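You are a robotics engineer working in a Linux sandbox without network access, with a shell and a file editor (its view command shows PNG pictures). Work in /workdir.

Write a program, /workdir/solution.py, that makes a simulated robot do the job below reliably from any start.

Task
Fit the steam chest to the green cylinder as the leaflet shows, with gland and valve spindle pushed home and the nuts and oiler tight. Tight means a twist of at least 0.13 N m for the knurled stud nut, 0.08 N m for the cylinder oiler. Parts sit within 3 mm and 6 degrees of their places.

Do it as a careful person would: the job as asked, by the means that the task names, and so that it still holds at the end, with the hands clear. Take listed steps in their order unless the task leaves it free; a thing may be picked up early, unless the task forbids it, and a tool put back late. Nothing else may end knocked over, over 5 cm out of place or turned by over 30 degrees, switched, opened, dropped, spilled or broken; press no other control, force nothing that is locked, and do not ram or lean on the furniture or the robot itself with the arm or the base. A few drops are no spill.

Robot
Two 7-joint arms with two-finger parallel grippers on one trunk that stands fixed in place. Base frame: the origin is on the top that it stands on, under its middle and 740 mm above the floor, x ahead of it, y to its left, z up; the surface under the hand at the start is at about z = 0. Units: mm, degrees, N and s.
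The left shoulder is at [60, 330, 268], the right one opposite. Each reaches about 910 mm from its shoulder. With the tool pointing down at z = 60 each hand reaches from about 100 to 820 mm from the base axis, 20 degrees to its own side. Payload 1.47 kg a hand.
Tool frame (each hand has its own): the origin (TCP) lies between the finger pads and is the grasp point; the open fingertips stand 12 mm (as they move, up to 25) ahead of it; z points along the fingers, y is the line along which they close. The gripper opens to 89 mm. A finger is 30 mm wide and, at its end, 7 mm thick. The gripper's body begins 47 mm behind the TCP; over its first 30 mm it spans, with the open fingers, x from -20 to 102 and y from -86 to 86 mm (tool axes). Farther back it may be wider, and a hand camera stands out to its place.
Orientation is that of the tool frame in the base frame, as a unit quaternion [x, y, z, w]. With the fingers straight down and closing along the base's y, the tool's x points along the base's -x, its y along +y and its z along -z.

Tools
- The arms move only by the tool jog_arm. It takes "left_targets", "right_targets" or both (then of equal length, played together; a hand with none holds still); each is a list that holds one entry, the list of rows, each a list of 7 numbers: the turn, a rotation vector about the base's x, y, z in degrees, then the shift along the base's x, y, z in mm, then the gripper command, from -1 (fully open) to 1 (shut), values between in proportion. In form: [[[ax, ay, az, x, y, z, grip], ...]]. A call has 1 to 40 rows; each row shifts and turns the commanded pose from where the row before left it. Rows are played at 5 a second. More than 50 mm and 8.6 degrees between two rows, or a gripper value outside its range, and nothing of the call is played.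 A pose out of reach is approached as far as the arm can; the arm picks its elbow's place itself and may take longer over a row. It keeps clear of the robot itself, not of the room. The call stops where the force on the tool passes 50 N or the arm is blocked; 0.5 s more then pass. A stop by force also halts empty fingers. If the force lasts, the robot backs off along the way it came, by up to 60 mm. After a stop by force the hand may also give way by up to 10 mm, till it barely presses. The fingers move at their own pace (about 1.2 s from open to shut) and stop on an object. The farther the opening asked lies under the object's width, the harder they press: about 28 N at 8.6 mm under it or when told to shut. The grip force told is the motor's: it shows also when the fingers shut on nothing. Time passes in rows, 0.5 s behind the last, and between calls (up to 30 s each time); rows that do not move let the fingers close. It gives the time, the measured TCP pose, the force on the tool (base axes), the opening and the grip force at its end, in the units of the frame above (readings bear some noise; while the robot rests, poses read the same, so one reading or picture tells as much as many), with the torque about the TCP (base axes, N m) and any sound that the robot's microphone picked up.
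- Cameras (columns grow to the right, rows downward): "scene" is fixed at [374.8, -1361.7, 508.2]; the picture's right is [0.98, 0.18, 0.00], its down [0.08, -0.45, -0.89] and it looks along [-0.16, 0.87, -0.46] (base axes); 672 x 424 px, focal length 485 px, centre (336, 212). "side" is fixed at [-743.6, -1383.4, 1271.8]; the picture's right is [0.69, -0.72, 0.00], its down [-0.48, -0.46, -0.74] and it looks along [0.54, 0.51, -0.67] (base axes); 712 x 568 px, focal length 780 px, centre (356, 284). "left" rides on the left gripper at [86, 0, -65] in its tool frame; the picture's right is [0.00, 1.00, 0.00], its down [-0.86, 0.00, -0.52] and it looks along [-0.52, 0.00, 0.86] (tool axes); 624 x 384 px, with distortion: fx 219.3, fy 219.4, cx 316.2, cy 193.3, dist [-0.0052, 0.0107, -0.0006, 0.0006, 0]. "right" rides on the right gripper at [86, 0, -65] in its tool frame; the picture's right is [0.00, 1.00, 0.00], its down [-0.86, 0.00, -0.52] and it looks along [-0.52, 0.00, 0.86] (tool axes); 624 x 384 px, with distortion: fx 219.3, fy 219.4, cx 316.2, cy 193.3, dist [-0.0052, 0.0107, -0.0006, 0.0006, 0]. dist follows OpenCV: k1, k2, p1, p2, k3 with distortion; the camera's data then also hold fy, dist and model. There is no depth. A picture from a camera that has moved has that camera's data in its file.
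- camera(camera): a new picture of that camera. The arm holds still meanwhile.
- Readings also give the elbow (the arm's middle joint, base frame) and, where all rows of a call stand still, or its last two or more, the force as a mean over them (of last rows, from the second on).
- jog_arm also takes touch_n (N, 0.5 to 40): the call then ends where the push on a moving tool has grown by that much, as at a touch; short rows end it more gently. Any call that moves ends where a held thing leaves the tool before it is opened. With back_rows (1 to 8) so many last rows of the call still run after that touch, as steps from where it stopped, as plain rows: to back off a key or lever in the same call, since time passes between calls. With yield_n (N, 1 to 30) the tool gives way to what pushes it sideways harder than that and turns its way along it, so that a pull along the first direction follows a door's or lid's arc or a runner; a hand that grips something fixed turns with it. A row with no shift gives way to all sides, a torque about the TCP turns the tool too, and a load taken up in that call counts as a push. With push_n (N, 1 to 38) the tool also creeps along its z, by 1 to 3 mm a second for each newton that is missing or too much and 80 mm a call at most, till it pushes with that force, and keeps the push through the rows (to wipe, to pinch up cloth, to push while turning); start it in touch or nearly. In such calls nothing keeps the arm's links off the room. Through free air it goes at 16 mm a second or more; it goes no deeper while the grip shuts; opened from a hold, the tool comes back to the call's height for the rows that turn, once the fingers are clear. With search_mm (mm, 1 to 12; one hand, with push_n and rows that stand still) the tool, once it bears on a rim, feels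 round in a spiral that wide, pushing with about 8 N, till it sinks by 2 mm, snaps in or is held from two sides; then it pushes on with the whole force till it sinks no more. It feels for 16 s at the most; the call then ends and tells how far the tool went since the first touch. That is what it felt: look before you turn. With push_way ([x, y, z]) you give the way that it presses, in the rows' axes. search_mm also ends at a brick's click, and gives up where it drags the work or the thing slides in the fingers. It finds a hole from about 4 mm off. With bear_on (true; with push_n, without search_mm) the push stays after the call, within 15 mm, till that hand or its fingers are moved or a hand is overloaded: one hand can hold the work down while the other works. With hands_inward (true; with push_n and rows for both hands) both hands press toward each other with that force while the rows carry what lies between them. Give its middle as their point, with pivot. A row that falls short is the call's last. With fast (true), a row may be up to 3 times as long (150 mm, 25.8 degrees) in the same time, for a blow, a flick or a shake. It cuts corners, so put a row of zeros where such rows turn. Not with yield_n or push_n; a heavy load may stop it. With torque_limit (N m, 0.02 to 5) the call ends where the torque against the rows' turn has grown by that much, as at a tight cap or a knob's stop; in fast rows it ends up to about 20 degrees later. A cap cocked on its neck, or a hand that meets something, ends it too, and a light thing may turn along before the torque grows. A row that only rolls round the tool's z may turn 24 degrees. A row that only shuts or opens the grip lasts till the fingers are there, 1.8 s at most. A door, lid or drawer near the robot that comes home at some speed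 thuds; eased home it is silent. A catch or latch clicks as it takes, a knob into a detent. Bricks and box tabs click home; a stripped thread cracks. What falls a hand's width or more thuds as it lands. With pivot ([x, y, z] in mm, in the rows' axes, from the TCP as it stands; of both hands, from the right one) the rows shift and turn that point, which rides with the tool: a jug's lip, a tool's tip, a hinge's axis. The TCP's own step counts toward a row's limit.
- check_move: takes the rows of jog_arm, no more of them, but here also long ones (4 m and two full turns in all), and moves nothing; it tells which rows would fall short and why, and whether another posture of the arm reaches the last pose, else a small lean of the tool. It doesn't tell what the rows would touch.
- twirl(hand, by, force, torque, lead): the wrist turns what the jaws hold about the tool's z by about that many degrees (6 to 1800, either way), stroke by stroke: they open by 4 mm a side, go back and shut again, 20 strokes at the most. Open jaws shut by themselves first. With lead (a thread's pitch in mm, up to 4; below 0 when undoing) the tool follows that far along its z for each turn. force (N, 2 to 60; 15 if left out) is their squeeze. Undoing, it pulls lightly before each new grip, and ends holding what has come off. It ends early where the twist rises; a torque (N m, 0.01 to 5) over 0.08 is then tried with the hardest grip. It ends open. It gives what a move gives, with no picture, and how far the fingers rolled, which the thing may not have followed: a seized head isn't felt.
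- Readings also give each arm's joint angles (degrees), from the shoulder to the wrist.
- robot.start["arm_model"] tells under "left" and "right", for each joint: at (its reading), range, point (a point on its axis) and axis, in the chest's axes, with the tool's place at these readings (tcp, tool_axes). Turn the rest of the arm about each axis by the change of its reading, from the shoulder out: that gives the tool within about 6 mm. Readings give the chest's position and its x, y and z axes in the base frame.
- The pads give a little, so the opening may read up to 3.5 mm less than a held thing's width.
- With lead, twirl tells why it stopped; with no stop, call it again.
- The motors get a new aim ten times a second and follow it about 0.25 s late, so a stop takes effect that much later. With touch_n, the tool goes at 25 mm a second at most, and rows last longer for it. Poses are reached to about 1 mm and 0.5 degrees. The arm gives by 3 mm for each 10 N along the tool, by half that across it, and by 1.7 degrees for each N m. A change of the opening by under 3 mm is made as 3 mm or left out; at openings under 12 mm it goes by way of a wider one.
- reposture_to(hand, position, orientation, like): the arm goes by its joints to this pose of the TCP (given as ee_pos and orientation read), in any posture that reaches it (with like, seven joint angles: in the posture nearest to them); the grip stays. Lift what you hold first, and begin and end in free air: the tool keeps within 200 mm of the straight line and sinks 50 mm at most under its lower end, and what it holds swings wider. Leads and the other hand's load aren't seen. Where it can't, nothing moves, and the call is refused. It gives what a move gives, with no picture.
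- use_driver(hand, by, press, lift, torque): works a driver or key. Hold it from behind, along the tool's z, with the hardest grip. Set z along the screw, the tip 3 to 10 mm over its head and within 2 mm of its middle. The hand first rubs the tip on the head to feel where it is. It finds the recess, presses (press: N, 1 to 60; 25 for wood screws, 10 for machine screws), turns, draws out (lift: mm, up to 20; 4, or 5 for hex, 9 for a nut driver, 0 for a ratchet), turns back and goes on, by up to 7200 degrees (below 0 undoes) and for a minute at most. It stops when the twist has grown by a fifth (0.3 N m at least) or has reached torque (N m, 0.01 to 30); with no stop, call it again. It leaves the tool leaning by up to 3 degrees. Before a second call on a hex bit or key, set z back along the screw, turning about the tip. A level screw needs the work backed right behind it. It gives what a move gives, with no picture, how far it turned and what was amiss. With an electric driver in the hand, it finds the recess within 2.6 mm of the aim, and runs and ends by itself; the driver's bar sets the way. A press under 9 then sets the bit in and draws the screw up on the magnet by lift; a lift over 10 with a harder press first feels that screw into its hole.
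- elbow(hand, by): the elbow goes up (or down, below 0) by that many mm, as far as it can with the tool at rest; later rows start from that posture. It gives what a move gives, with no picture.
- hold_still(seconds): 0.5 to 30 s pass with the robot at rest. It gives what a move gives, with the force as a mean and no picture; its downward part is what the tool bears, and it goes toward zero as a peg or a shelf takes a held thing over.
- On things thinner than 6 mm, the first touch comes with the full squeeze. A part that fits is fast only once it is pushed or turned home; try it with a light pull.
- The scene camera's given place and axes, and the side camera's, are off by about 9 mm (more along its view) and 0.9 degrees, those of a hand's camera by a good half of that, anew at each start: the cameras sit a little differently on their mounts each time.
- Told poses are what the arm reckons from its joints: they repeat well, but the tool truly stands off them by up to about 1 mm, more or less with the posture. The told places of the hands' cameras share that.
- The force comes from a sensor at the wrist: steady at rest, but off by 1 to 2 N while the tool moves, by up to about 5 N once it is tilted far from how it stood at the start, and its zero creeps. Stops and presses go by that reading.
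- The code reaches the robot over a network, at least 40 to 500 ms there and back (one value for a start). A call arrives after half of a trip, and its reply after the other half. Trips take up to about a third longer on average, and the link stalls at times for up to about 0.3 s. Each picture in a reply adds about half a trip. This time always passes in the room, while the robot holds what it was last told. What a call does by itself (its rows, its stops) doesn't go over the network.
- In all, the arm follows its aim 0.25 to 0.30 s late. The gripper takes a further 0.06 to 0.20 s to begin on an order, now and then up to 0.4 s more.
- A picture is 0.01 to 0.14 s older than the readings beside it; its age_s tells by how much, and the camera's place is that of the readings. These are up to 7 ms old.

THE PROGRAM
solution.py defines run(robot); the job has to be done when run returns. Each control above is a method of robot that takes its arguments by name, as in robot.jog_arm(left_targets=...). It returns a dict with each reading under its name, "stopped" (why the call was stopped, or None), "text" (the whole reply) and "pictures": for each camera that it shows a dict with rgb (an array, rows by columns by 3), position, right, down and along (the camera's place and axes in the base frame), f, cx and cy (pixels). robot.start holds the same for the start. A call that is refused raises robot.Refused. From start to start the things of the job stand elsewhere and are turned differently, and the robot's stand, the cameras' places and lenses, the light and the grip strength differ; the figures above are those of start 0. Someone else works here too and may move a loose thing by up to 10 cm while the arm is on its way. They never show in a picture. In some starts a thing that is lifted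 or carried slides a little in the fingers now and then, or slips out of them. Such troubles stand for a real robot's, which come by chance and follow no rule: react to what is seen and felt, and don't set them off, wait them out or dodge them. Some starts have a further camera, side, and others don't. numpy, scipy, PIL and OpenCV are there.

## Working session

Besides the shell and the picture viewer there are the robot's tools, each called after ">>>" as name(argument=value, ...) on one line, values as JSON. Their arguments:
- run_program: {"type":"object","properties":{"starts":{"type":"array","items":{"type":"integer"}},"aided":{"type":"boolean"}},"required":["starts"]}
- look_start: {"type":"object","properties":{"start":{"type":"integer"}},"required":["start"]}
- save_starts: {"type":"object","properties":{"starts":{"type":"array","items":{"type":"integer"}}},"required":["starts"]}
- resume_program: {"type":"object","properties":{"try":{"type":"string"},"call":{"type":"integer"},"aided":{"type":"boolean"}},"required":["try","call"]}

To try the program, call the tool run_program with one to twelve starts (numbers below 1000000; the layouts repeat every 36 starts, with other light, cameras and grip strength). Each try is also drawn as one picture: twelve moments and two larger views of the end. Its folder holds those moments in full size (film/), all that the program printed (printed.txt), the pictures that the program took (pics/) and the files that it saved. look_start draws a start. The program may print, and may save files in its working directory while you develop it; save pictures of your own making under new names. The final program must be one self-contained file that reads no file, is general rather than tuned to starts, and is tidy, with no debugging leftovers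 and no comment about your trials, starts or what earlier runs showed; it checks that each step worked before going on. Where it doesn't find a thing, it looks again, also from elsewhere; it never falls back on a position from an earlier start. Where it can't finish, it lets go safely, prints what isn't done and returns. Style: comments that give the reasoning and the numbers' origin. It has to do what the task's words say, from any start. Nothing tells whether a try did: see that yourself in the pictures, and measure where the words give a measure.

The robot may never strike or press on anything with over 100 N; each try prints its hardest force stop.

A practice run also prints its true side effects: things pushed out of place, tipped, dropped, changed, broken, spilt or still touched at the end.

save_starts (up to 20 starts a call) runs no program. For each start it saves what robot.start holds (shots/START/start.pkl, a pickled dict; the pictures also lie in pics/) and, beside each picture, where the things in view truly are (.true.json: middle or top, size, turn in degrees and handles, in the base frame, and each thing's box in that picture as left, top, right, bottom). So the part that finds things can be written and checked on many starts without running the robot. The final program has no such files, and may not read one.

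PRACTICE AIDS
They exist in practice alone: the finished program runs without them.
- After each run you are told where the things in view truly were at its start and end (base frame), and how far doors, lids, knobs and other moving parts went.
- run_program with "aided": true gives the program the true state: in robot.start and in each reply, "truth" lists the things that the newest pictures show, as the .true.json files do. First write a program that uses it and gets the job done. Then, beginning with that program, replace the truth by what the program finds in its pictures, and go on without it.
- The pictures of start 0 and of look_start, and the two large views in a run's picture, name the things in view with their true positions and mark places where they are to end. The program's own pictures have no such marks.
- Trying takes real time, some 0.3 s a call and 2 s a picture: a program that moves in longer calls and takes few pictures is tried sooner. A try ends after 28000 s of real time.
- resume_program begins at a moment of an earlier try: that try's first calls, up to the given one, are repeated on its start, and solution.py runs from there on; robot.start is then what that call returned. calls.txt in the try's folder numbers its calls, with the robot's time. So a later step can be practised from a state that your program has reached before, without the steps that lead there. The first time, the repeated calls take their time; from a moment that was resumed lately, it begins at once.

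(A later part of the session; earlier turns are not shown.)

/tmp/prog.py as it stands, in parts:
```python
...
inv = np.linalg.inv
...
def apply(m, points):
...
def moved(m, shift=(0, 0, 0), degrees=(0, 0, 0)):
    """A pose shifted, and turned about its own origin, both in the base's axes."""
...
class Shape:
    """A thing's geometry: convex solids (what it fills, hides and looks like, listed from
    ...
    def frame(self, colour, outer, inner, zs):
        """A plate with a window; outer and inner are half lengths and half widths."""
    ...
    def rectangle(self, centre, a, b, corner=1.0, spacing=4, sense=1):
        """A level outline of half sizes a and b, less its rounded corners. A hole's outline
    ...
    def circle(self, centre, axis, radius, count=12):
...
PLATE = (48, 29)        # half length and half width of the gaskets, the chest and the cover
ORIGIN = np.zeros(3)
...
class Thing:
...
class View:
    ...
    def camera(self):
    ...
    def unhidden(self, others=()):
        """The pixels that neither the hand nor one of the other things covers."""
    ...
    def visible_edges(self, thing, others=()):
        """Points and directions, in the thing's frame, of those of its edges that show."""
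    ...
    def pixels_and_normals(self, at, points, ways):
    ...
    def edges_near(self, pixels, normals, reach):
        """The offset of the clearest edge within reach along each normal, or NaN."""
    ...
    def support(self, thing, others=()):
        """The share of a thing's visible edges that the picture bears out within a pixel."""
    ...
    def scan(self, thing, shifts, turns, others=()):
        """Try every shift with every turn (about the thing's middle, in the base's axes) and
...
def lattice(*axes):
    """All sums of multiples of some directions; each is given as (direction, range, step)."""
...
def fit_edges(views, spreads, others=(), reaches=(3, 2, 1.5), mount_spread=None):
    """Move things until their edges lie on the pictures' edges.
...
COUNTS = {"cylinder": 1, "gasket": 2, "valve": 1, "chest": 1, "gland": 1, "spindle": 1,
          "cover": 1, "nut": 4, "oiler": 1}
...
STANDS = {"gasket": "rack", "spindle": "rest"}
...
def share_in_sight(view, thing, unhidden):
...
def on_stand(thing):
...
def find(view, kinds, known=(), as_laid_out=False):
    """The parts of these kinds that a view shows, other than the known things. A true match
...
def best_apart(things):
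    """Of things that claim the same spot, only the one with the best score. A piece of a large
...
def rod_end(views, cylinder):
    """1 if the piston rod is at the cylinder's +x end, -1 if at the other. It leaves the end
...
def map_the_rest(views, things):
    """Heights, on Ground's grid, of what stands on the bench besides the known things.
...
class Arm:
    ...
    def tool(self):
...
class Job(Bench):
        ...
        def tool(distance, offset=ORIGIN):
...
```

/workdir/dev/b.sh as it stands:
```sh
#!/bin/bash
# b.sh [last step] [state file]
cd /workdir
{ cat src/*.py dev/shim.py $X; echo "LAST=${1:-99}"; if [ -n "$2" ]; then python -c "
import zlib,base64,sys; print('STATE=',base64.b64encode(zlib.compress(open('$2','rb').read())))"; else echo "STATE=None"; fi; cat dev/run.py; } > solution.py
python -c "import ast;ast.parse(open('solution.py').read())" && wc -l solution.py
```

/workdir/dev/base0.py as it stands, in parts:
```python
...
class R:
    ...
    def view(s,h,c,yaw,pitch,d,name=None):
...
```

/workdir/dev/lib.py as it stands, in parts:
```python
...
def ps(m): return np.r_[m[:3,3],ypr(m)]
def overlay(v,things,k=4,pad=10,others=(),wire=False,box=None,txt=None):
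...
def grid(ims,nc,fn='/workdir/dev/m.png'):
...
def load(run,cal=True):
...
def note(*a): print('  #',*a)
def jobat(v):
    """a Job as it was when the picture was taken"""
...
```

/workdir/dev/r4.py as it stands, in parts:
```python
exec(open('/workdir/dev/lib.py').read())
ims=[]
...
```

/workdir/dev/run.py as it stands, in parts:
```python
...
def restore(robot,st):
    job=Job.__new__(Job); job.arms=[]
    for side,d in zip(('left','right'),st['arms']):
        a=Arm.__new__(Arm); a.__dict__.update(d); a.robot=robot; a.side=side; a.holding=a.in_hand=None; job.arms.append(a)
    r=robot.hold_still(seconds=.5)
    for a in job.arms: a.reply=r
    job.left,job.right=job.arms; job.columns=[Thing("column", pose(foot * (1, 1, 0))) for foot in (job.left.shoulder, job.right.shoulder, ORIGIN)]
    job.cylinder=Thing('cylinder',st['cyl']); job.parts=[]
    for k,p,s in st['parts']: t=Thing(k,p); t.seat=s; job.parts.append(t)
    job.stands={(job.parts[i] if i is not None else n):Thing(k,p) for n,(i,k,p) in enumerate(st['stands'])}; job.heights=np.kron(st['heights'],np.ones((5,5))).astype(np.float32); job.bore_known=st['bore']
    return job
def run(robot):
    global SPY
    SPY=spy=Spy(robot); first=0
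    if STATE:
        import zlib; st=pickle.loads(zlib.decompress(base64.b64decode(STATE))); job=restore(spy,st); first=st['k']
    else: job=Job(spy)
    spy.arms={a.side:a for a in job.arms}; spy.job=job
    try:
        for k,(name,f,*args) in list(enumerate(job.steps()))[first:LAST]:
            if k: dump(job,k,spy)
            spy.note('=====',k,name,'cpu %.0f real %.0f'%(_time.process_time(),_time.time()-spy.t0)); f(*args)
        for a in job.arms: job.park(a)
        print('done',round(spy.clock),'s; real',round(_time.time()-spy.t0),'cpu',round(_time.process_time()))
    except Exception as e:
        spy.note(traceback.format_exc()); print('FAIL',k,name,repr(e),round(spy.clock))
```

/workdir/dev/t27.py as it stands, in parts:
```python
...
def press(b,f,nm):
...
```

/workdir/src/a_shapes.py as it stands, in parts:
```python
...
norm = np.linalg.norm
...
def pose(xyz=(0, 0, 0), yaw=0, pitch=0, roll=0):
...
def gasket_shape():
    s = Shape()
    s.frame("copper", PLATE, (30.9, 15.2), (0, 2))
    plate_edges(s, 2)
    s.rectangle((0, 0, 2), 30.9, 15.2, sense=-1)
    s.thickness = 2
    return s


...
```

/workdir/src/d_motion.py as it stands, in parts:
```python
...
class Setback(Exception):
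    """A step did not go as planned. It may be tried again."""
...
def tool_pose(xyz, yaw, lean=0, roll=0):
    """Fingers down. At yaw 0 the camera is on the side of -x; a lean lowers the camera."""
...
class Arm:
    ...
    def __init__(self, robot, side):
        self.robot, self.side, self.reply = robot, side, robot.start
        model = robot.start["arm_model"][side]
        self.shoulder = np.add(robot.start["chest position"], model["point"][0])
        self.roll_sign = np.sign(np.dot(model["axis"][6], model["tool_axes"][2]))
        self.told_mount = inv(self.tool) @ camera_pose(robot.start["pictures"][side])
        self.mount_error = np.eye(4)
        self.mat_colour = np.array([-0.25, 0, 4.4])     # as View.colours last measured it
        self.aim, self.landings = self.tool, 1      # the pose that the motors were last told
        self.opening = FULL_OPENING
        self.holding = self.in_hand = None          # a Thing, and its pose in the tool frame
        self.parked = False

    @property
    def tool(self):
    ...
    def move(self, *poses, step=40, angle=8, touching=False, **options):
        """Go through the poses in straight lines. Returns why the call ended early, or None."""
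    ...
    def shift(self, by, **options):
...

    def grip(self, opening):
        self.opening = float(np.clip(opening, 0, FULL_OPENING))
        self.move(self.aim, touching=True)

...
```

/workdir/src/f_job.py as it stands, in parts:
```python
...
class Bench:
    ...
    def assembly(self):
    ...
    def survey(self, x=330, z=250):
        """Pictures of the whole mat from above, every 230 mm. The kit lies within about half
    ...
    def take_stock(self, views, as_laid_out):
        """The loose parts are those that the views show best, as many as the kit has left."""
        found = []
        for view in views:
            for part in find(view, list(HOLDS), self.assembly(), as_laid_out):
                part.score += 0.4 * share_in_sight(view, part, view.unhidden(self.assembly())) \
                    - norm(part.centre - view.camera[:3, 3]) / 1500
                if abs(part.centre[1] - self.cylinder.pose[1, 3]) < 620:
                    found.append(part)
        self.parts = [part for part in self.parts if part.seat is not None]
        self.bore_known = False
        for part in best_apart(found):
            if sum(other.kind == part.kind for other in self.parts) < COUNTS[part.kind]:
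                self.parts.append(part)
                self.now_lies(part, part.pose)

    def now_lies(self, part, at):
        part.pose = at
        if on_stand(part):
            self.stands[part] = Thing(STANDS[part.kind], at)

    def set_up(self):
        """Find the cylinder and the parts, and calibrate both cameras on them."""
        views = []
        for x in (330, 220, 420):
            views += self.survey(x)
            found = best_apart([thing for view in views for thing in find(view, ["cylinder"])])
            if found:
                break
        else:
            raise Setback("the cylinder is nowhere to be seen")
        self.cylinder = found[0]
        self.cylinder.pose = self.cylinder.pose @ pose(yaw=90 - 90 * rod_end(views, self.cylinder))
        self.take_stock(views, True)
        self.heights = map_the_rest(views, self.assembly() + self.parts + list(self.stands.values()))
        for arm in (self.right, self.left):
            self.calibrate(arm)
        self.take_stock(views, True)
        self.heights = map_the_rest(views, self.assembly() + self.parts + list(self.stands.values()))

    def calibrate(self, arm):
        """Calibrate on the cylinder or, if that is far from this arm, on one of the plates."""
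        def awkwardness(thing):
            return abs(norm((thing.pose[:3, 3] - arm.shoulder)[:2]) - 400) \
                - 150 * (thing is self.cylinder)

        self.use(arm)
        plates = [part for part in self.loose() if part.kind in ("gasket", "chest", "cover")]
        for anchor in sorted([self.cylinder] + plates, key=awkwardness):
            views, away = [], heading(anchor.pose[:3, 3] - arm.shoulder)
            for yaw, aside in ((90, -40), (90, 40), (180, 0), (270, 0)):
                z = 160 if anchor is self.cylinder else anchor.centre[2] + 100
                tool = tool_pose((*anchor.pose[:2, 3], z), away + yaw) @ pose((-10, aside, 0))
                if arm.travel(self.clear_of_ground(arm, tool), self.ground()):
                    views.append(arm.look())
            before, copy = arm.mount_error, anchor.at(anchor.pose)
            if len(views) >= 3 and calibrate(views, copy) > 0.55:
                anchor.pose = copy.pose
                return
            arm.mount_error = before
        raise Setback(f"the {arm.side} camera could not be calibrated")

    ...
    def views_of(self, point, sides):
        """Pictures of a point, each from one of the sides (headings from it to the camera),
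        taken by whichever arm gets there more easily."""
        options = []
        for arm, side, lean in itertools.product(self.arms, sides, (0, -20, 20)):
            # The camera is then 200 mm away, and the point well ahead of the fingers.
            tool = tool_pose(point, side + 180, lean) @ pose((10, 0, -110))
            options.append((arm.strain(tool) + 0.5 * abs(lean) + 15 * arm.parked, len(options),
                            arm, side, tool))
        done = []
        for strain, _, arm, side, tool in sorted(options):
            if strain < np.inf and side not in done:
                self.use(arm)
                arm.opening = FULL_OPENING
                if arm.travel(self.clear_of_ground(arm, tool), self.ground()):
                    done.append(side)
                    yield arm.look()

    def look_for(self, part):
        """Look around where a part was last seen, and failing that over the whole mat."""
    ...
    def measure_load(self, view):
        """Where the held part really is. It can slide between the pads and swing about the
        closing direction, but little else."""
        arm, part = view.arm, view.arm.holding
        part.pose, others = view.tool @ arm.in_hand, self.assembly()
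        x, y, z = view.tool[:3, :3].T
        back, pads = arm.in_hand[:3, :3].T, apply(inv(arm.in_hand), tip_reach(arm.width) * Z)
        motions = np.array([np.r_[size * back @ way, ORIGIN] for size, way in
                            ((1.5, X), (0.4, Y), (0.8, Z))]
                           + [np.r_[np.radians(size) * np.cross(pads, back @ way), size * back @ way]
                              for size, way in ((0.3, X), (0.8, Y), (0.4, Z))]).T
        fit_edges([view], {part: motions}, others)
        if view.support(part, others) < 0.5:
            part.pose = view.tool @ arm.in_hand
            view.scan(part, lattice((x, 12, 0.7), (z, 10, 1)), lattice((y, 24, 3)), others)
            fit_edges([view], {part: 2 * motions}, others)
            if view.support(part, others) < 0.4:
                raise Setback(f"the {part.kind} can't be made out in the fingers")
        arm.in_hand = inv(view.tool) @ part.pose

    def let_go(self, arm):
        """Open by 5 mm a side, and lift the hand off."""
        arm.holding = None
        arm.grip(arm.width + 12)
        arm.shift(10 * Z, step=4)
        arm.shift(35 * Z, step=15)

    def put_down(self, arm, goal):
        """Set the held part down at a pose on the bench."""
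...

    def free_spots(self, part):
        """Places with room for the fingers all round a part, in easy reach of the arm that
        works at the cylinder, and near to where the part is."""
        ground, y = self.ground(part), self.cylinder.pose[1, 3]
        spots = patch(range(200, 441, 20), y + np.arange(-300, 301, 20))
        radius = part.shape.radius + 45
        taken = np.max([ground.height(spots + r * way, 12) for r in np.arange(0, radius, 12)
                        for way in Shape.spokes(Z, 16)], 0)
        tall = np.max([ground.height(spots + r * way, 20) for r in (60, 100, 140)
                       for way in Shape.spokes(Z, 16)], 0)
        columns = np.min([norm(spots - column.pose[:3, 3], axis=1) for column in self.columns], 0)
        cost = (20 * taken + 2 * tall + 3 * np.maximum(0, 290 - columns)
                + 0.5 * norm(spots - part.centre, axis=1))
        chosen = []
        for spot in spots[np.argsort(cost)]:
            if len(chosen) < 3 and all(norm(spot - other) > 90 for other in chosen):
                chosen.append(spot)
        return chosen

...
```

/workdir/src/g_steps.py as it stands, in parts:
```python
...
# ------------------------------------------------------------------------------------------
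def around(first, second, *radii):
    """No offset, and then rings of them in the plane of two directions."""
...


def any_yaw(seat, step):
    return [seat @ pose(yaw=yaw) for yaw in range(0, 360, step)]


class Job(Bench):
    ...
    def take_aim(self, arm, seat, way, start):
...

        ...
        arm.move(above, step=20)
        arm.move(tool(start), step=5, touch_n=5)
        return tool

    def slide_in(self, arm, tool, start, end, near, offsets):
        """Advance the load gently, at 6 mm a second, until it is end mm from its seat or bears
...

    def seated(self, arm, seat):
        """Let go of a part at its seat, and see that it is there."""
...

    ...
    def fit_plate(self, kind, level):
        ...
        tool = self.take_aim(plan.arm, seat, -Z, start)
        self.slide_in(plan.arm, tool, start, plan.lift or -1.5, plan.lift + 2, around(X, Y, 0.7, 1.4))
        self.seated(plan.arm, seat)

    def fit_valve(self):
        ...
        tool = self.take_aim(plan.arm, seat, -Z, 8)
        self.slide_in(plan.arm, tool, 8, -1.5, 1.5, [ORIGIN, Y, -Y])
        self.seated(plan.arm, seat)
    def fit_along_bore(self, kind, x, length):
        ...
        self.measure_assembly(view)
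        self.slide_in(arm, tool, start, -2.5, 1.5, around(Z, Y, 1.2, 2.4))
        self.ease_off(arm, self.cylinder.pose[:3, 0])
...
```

View /workdir/dev/m.png

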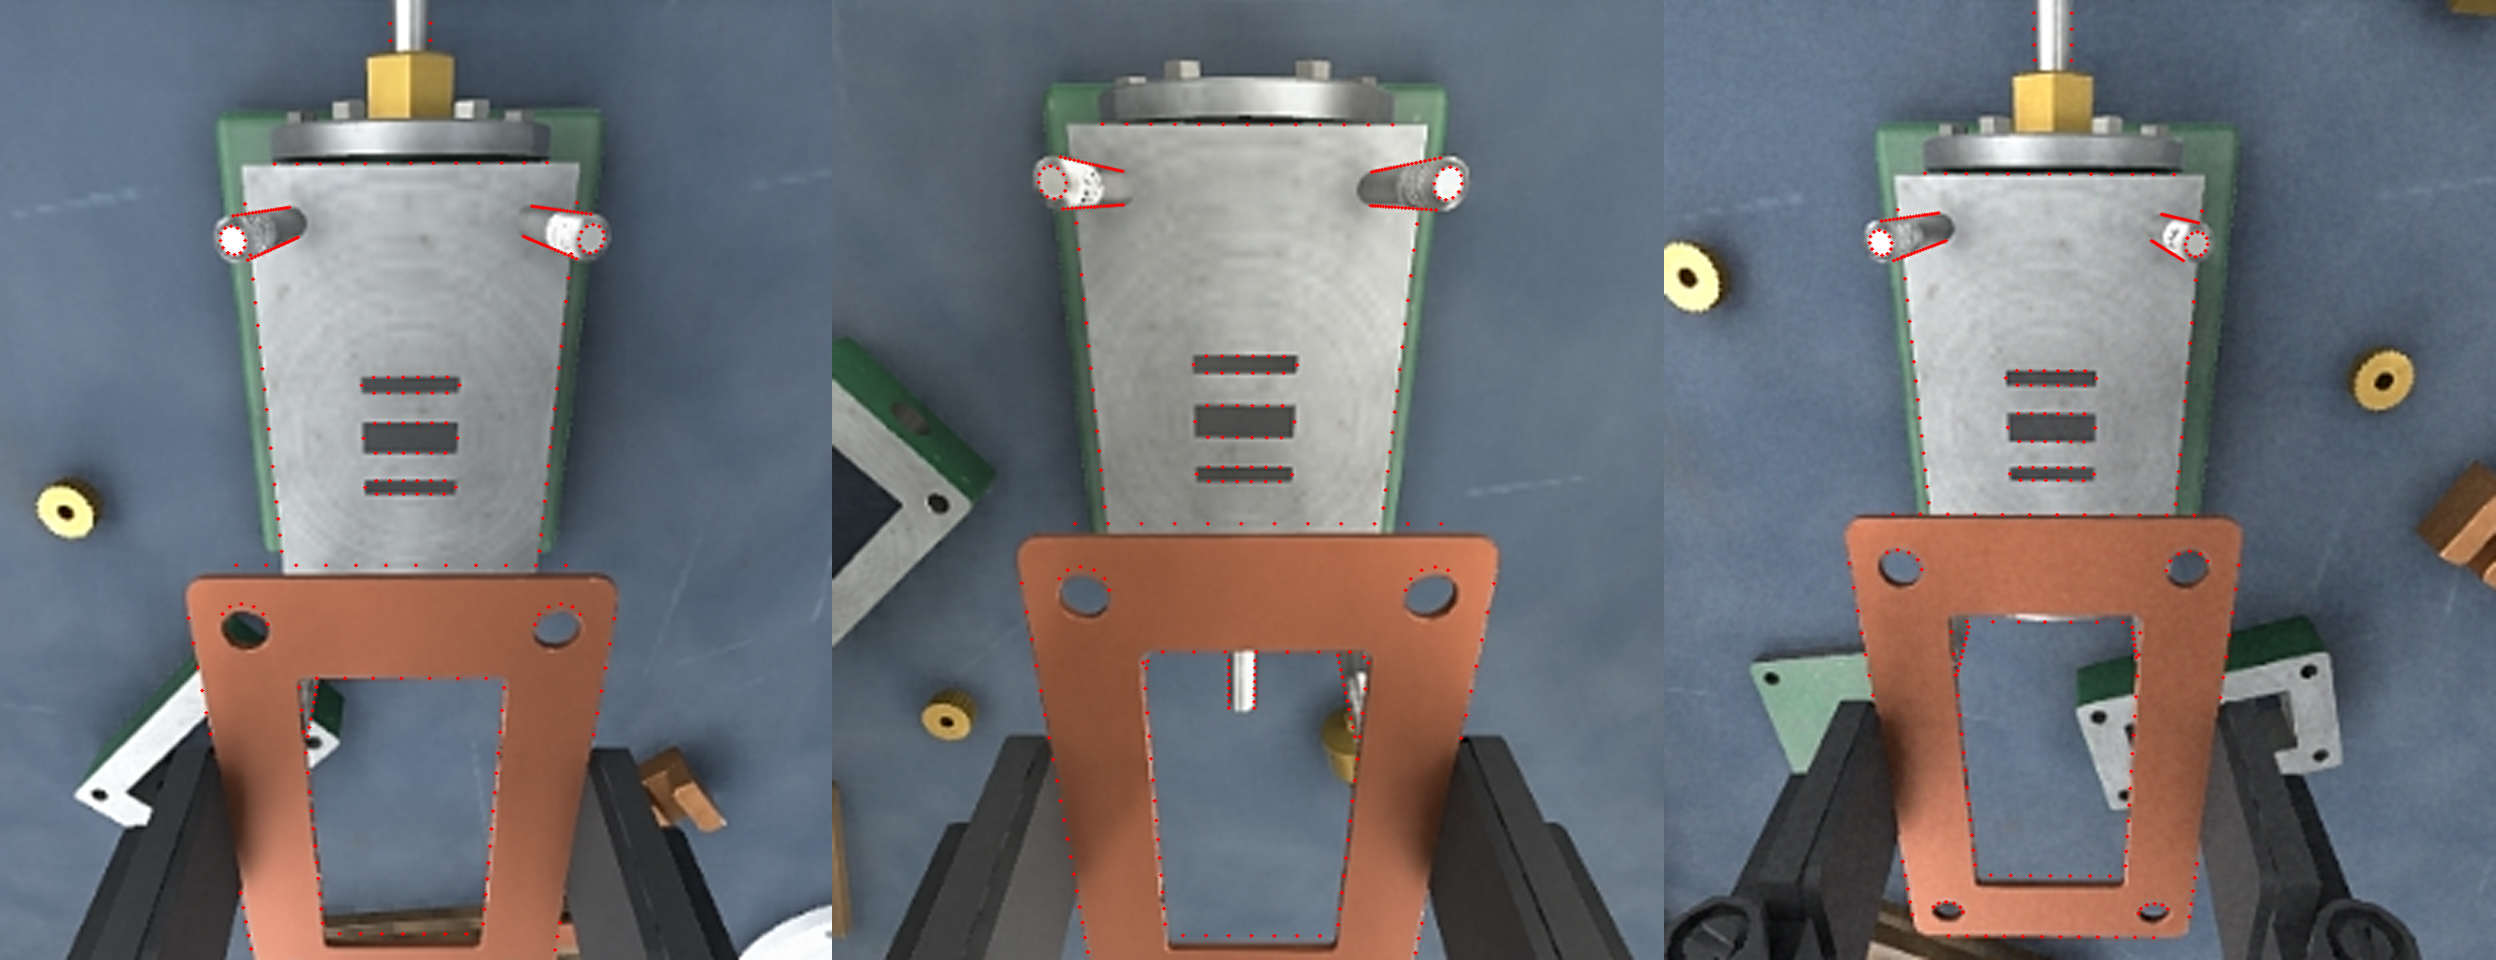

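```bash
cd /workdir && cat > dev/r3.py <<'E'
exec(open('/workdir/dev/lib.py').read())
def gasket(p):
    s=Shape(); s.frame("copper", PLATE, (p['wx'], p['wy']), (1.9, 2))
    s.rectangle((0,0,2),48,29,corner=5,spacing=2); s.rectangle((0,0,2),p['wx'],p['wy'],sense=-1,spacing=2)
    for a in (-1,1):
        for b in (-1,1): s.circle(np.array([a*p['hx'],b*p['hy'],2]),-Z,p['r'],16)
    s.thickness=p['t']
    return s
p=dict(wx=31.5,wy=15.2,hx=40,hy=21.5,r=3.2,t=1.5); f=gasket; C=[]
for run in sorted(glob.glob('runs/03[67]_*')):
    for v in load(run[5:])[0]:
        if 'things' not in v.d or not v.d['holding']=='gasket': continue
        j=jobat(v); h=v.arm.holding; h.pose=v.tool@v.d['in_hand']; C.append((v,h,[]))
print(len(C))
for v,t,o in C:
    t.shape=f(p); x,y,z=v.tool[:3,:3].T; v.scan(t,lattice((x,3,.25),(y,2,.25),(z,2,.5)),[ORIGIN]); fit_edges([v],{t:[2,2,2,1,1,1]},o,reaches=(2,1.5))
def score(sh):
    out=[]
    for v,t,o in C:
        t.shape=sh; fit_edges([v],{t:[1,1,1,.5,.5,.5]},o,reaches=(1.5,1.5)); pt,w=v.visible_edges(t,o); px,n=v.pixels_and_normals(t.pose,pt,w); e=v.edges_near(px,n,2); out.append(np.nan_to_num(np.exp(-(e/.5)**2)).mean())
    return np.mean(out)
best=score(f(p)); print(best)
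for st in (.5,.25,.12,.06):
    for k in p:
        for sg in (-1,1):
            while True:
                q=dict(p); q[k]=round(q[k]+sg*st,2); s=score(f(q))
                if s>best+3e-4: best=s; p=q
                else: break
    print(round(best,3),p)
score(f(p))
for v,t,o in C: print(v.run,ps(inv(v.tool)@t.pose).round(2))
grid([overlay(v,[t],k=4.5,box=(235,150,400,310)) for v,t,o in C[:2]],2)
E
python dev/r3.py
```

```text
7
0.7262676644636479
0.785 {'wx': 32.0, 'wy': 15.2, 'hx': 40, 'hy': 21.5, 'r': 3.2, 't': 2.0}
0.804 {'wx': 32.25, 'wy': 15.2, 'hx': 40, 'hy': 21.5, 'r': 3.2, 't': 2.0}
0.806 {'wx': 32.25, 'wy': 15.2, 'hx': 40.12, 'hy': 21.5, 'r': 3.2, 't': 1.88}
0.815 {'wx': 32.19, 'wy': 15.2, 'hx': 40.06, 'hy': 21.56, 'r': 3.2, 't': 1.88}
036_start1 [  -1.5     1.26   18.58   -0.05    0.17 -179.81]
036_start13 [   2.53    0.24   18.65    0.08   -0.06 -179.99]
036_start5 [  -1.82    0.8    18.78    0.03    0.1  -179.81]
037_start1 [ -1.58   1.09  18.61  -0.04   0.08 179.96]
037_start13 [  -2.04    0.36   19.16    0.      0.06 -179.73]
037_start20 [   0.75    0.69   19.11    0.26   -0.29 -179.88]
037_start5 [  -0.89    0.62   18.42    0.06   -0.   -179.86]
```

View /workdir/dev/m.png

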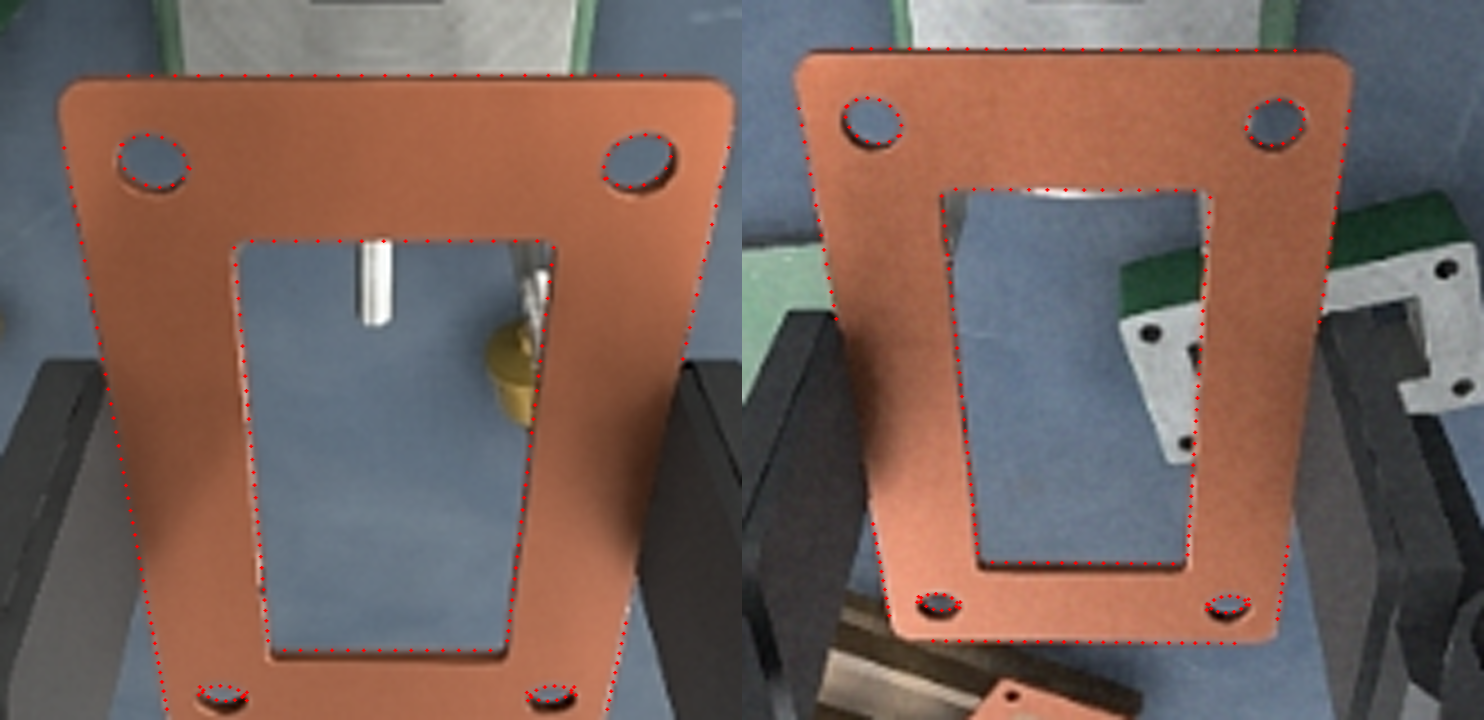

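```bash
cd /workdir && python - <<'E'
s=open('src/a_shapes.py').read()
s=s.replace('(30.9, 15.2), (0, 2))','(32, 15), (0, 2))').replace('30.9, 15.2, sense=-1','32.1, 15.15, sense=-1')
open('src/a_shapes.py','w').write(s)
s=open('src/f_job.py').read()
s=s.replace('''            # The camera is then 200 mm away, and the point well ahead of the fingers.
            tool = tool_pose(point, side + 180, lean) @ pose((10, 0, -110))''','''            # The camera is then 200 mm away, and looks down at 50 degrees.
            tool = tool_pose(point, side + 180, lean) @ pose((40, 0, -90))''')
s=s.replace('''        fit_edges([view], {part: motions}, others)
        if view.support(part, others) < 0.5:''','''        view.scan(part, lattice((x, 3, 0.3), (y, 1.2, 0.3)), [ORIGIN], others)
        fit_edges([view], {part: motions}, others)
        if view.support(part, others) < 0.5:''')
open('src/f_job.py','w').write(s)
s=open('src/g_steps.py').read()
a=s.index('def around('); b=s.index('def any_yaw')
s=s[:a]+s[b:]
a=s.index('    def slide_in'); b=s.index('    def seated')
s=s[:a]+'''    def slide_in(self, arm, tool, way, end, near, search):
        """Advance the load gently, at 6 mm a second, until it is end mm from its seat or bears
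        within near mm of it. Where it catches earlier, it is first pushed with 4 N, which lets
        the chamfers work, and then feels round for its way. Returns the distance left."""
        way = self.cylinder.pose[:3, :3] @ way
        push = dict(push_n=4, push_way=[float(c) for c in way])

        def left():
            return float((tool(0)[:3, 3] - arm.tool[:3, 3]) @ way)

        for _ in range(4):
            arm.shift((left() - end) * way, step=1.2, touch_n=3, touching=True)
            note("slide", arm.holding.kind, round(left(), 1), (arm.tool - tool(left()))[:3, 3])
            for options in (push, dict(push, search_mm=search)):
                caught_at = left()
                if caught_at < near:
                    return caught_at
                arm.press(**options)
                note(" press", round(left(), 1), (arm.tool - tool(left()))[:3, 3])
                if left() < caught_at - 3:
                    break
        if left() < near:
            return left()
        raise Setback(f"the {arm.holding.kind} catches {left():.0f} mm short of its seat")

'''+s[b:]
s=s.replace("self.slide_in(plan.arm, tool, start, plan.lift or -1.5, plan.lift + 2, around(X, Y, 0.7, 1.4))","self.slide_in(plan.arm, tool, -Z, plan.lift or -1.5, plan.lift + 2, 2.5)")
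s=s.replace("self.slide_in(plan.arm, tool, 8, -1.5, 1.5, [ORIGIN, Y, -Y])","self.slide_in(plan.arm, tool, -Z, -1.5, 1.8, 1.5)")
s=s.replace("self.slide_in(arm, tool, start, -2.5, 1.5, around(Z, Y, 1.2, 2.4))","self.slide_in(arm, tool, -X, -2.5, 2, 3)")
open('src/g_steps.py','w').write(s)
s=open('src/d_motion.py').read()
s=s.replace('''    def grip(self, opening):''','''    def press(self, rows=3, **options):
        """Let the tool creep on under the robot's own force control."""
        self.move(*[self.aim] * rows, touching=True, **options)
        self.aim, self.landings = self.tool, 0

    def grip(self, opening):''')
open('src/d_motion.py','w').write(s)
E
cat > dev/r5.py <<'E'
exec(open('/workdir/dev/lib.py').read())
run=sys.argv[1]; V,A=load(run); kind=sys.argv[2]; ims=[]
for v in V:
    if v.n>int(sys.argv[3]): break
    for t in v.truth:
        if t.kind==kind and norm(t.centre-v.camera[:3,3])<450:
            f=find(v,[kind],[x for x in v.truth if x.kind=='cylinder'],True)
            print(v.n,int(norm(t.centre-v.camera[:3,3])),round(share_in_sight(v,t,v.unhidden()),2),[(ps(x.pose).round(0),round(x.colours,2),round(x.edges,2)) for x in f])
            ims.append(overlay(v,[t],None,pad=40,txt=str(v.n)))
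grid(ims[:8],4)
E
python dev/r5.py 036_start13 valve 45
```

```text
5 442 0.0 []
13 394 0.47 []
22 314 1.0 [(array([147., -33.,  -0.,  62.,   0.,   0.]), 0.78, 0.9)]
25 297 1.0 [(array([148., -32.,   0.,  60.,   0.,   0.]), 0.79, 1.0)]
28 282 1.0 [(array([147., -33.,   0.,  61.,   0.,   0.]), 0.81, 0.93)]
31 224 0.0 []
36 276 0.86 [(array([146., -32.,   0.,  61.,   0.,   0.]), 0.88, 0.99)]
39 240 0.89 [(array([146., -32.,   0.,  61.,   0.,   0.]), 0.89, 1.0)]
42 318 0.4 []
45 317 0.56 []
```

View /workdir/dev/m.png

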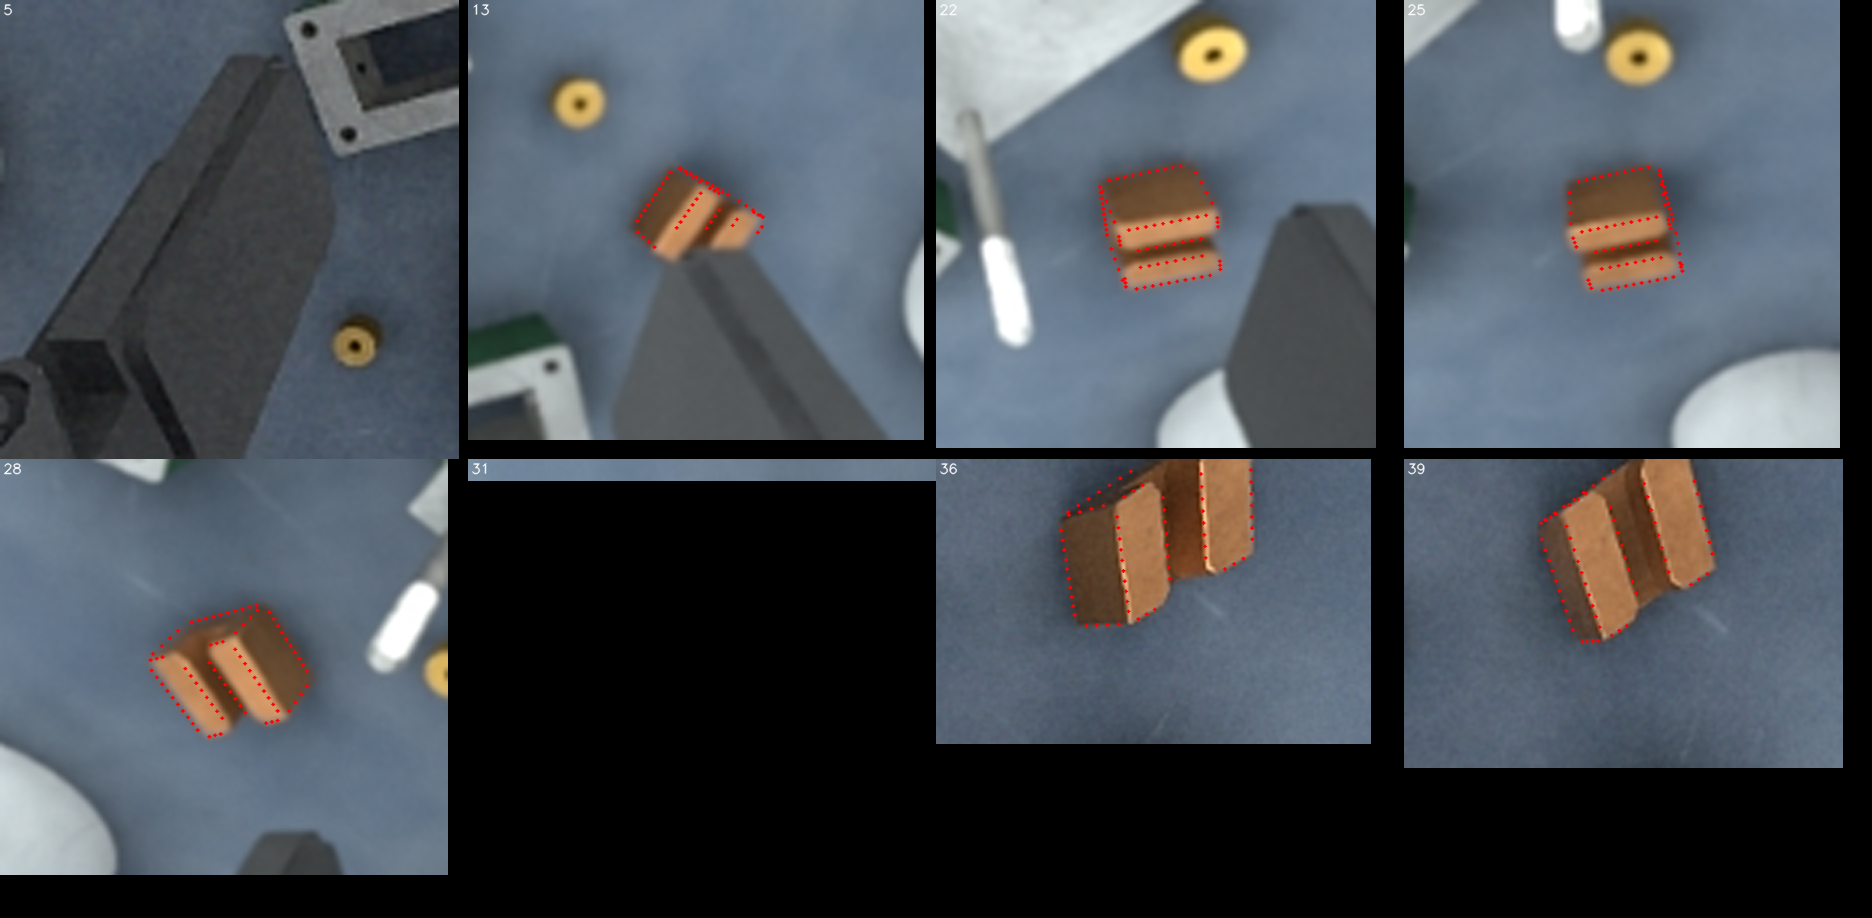

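```bash
cd /workdir && cat dev/q8.py; ls shots | head -50 | tr '\n' ' '
```

```text
from lib import *
import lay
class FR:
    def __init__(s,st): s.start=st
S={'gasket':any_yaw(pose(78*Z),180),'valve':any_yaw(pose(78*Z),180),'chest':[pose(80*Z)],'gland':[pose((48,0,93),roll=r) for r in range(0,360,60)],'spindle':[pose((62,0,93),roll=r) for r in range(0,360,60)],'cover':any_yaw(pose(108*Z),180),'nut':any_yaw(pose((40,21.5,116)),30),'oiler':any_yaw(pose(124*Z),30)}
for s in map(int,sys.argv[1:]):
    job=Job(FR(pickle.load(open(f'/workdir/shots/{s}/start.pkl','rb')))); T=[x for x in map(from_truth,lay.things(s)) if x]
    c=[t for t in T if t.kind=='cylinder']
    if not c: continue
    job.cylinder=c[0]; job.parts=[t for t in T if t.kind!='cylinder']; out=[]
    for p in job.parts: job.now_lies(p,p.pose)
    for a in job.arms: a.parked=True
    for kind in S:
        for p in job.loose(kind):
            t0=time.time(); goals=[(job.cylinder.pose@x,0) for x in S[kind]]; pl=next(plans(job.arms,p,goals,job.ground(p,True),kind in('nut','oiler')),None); tag=''
            if pl is None:
                got={}
                def fake(part,places,screwed=False): got['p']=next(plans(job.arms,part,places,job.ground(part,True)),None); got['c']=[c for a,c in places if got['p'] and a is got['p'].goal]; raise Setback
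                job.pick_up=fake
                try: job.rearrange(p,goals,kind in('nut','oiler'))
                except Setback: pass
                pl=got['p']; tag='RE%s'%got['c']
            if pl is None: out.append(f'{kind} NONE'); continue
            tip=apply(pl.grip,tip_reach(pl.width)*Z)
            out.append(f"{kind[:4]}{tag} {pl.arm.side[0]} l{attitude(p.pose@pl.grip)[1]:.0f}/{attitude(pl.goal@pl.grip)[1]:.0f} tip{tip.round().astype(int)} g{(pl.opening-pl.width)/2:.0f}"+(f" up{pl.lift:.1f}" if pl.lift else '')+(f" {time.time()-t0:.0f}s" if time.time()-t0>1 else ''))
            if kind in('gasket','valve','chest','gland','spindle','cover') and p is job.loose(kind)[-1]: p.seat=S[kind][0]; p.pose=job.cylinder.pose@p.seat
    print(s,'; '.join(out))
0 1 10 11 12 13 14 15 16 17 18 19 2 20 21 22 23 24 25 26 27 28 29 3 30 31 32 33 34 35 4 5 6 7 8 9 
```

```bash
cd /workdir && python - <<'E'
s=open('src/f_job.py').read()
a=s.index('    def now_lies'); b=s.index('    def calibrate')
s=s[:a]+'''    def now_lies(self, part, at):
        part.pose = at
        if on_stand(part):
            self.stands[part] = Thing(STANDS[part.kind], at)

    def set_up(self):
        """Find the cylinder and the parts, and calibrate both cameras on them."""
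        views = []
        for x in (330, 220, 420):
            views += self.survey(x)
            if self.cylinder is None:
                found = best_apart([thing for view in views for thing in find(view, ["cylinder"])])
                if not found:
                    continue
                self.cylinder = found[0]
                self.cylinder.pose = found[0].pose @ pose(yaw=90 - 90 * rod_end(views, found[0]))
                self.take_stock(views, True)
            for arm in (self.right, self.left):
                views += [] if arm.calibrated else self.calibrate(arm)
            self.take_stock(views, True)
            if len(self.parts) == sum(COUNTS.values()) - 1:
                return
        if self.cylinder is None:
            raise Setback("the cylinder is nowhere to be seen")

'''+s[b:]
s=s.replace('''                self.now_lies(part, part.pose)

''','''                self.now_lies(part, part.pose)
        heights = map_the_rest(views, self.assembly() + self.parts + list(self.stands.values()))
        self.heights = heights if as_laid_out else np.minimum(self.heights, heights)

''')
s=s.replace('''                anchor.pose = copy.pose
                return
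''','''                anchor.pose, arm.calibrated = copy.pose, True
                return views
''')
s=s.replace('''        """Calibrate on the cylinder or, if that is far from this arm, on one of the plates."""''','''        """Calibrate on the cylinder or, if that is far from this arm, on one of the plates.
        Returns the views taken."""''')
s=s.replace('''    def free_spots(self, part):''','''    def recover(self, setback):
        """Bring both hands, empty, out into free air."""
        for arm in self.arms:
            part, arm.aim = arm.holding, arm.tool
            if part and not isinstance(setback, Dropped):
                if arm.way_out is not None:
                    arm.move(arm.way_out, step=2, touch_n=15, touching=True)
                    arm.way_out = None
                self.put_down(arm, arm.taken_from)
            elif not arm.parked:
                self.let_go(arm)
                if part:
                    part.pose = moved(part.pose, -apply(part.pose, part.shape.corners)[:, 2].min() * Z)
                    self.look_for(part)

    def free_spots(self, part):''')
open('src/f_job.py','w').write(s)
s=open('src/d_motion.py').read()
s=s.replace('''        self.mount_error = np.eye(4)
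''','''        self.mount_error, self.calibrated = np.eye(4), False
''')
s=s.replace('''        self.parked = False

''','''        self.taken_from = None                      # where that lay before
        self.way_out = None                         # from a seat: the pose to withdraw to
        self.parked = False

''',1)
open('src/d_motion.py','w').write(s)
s=open('src/g_steps.py').read()
s=s.replace('''        arm.move(tool(start), step=5, touch_n=5)
''','''        arm.way_out = tool(start)
        arm.move(tool(start), step=5, touch_n=5)
''')
open('src/g_steps.py','w').write(s)
s=open('src/f_job.py').read()
s=s.replace("        arm.holding = None\n        arm.grip(arm.width + 12)","        arm.holding = arm.way_out = None\n        arm.grip(arm.width + 12)")
open('src/f_job.py','w').write(s)
s=open('dev/run.py').read()
s=s.replace("a.holding=a.in_hand=None;","a.holding=a.in_hand=a.way_out=a.taken_from=None; a.calibrated=True;")
s=s.replace("""_time.time()-spy.t0)); f(*args)
""","""_time.time()-spy.t0))
            for attempt in range(3):
                try: f(*args); break
                except Setback as e:
                    print(k,name,':',e,spy.n); note('SETBACK',e)
                    if attempt==2: raise
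                    try: job.recover(e)
                    except Setback as e2: print(' recover:',e2); note('SETBACK2',e2)
""")
open('dev/run.py','w').write(s)
E
dev/b.sh
```

```text
1916 solution.py
```

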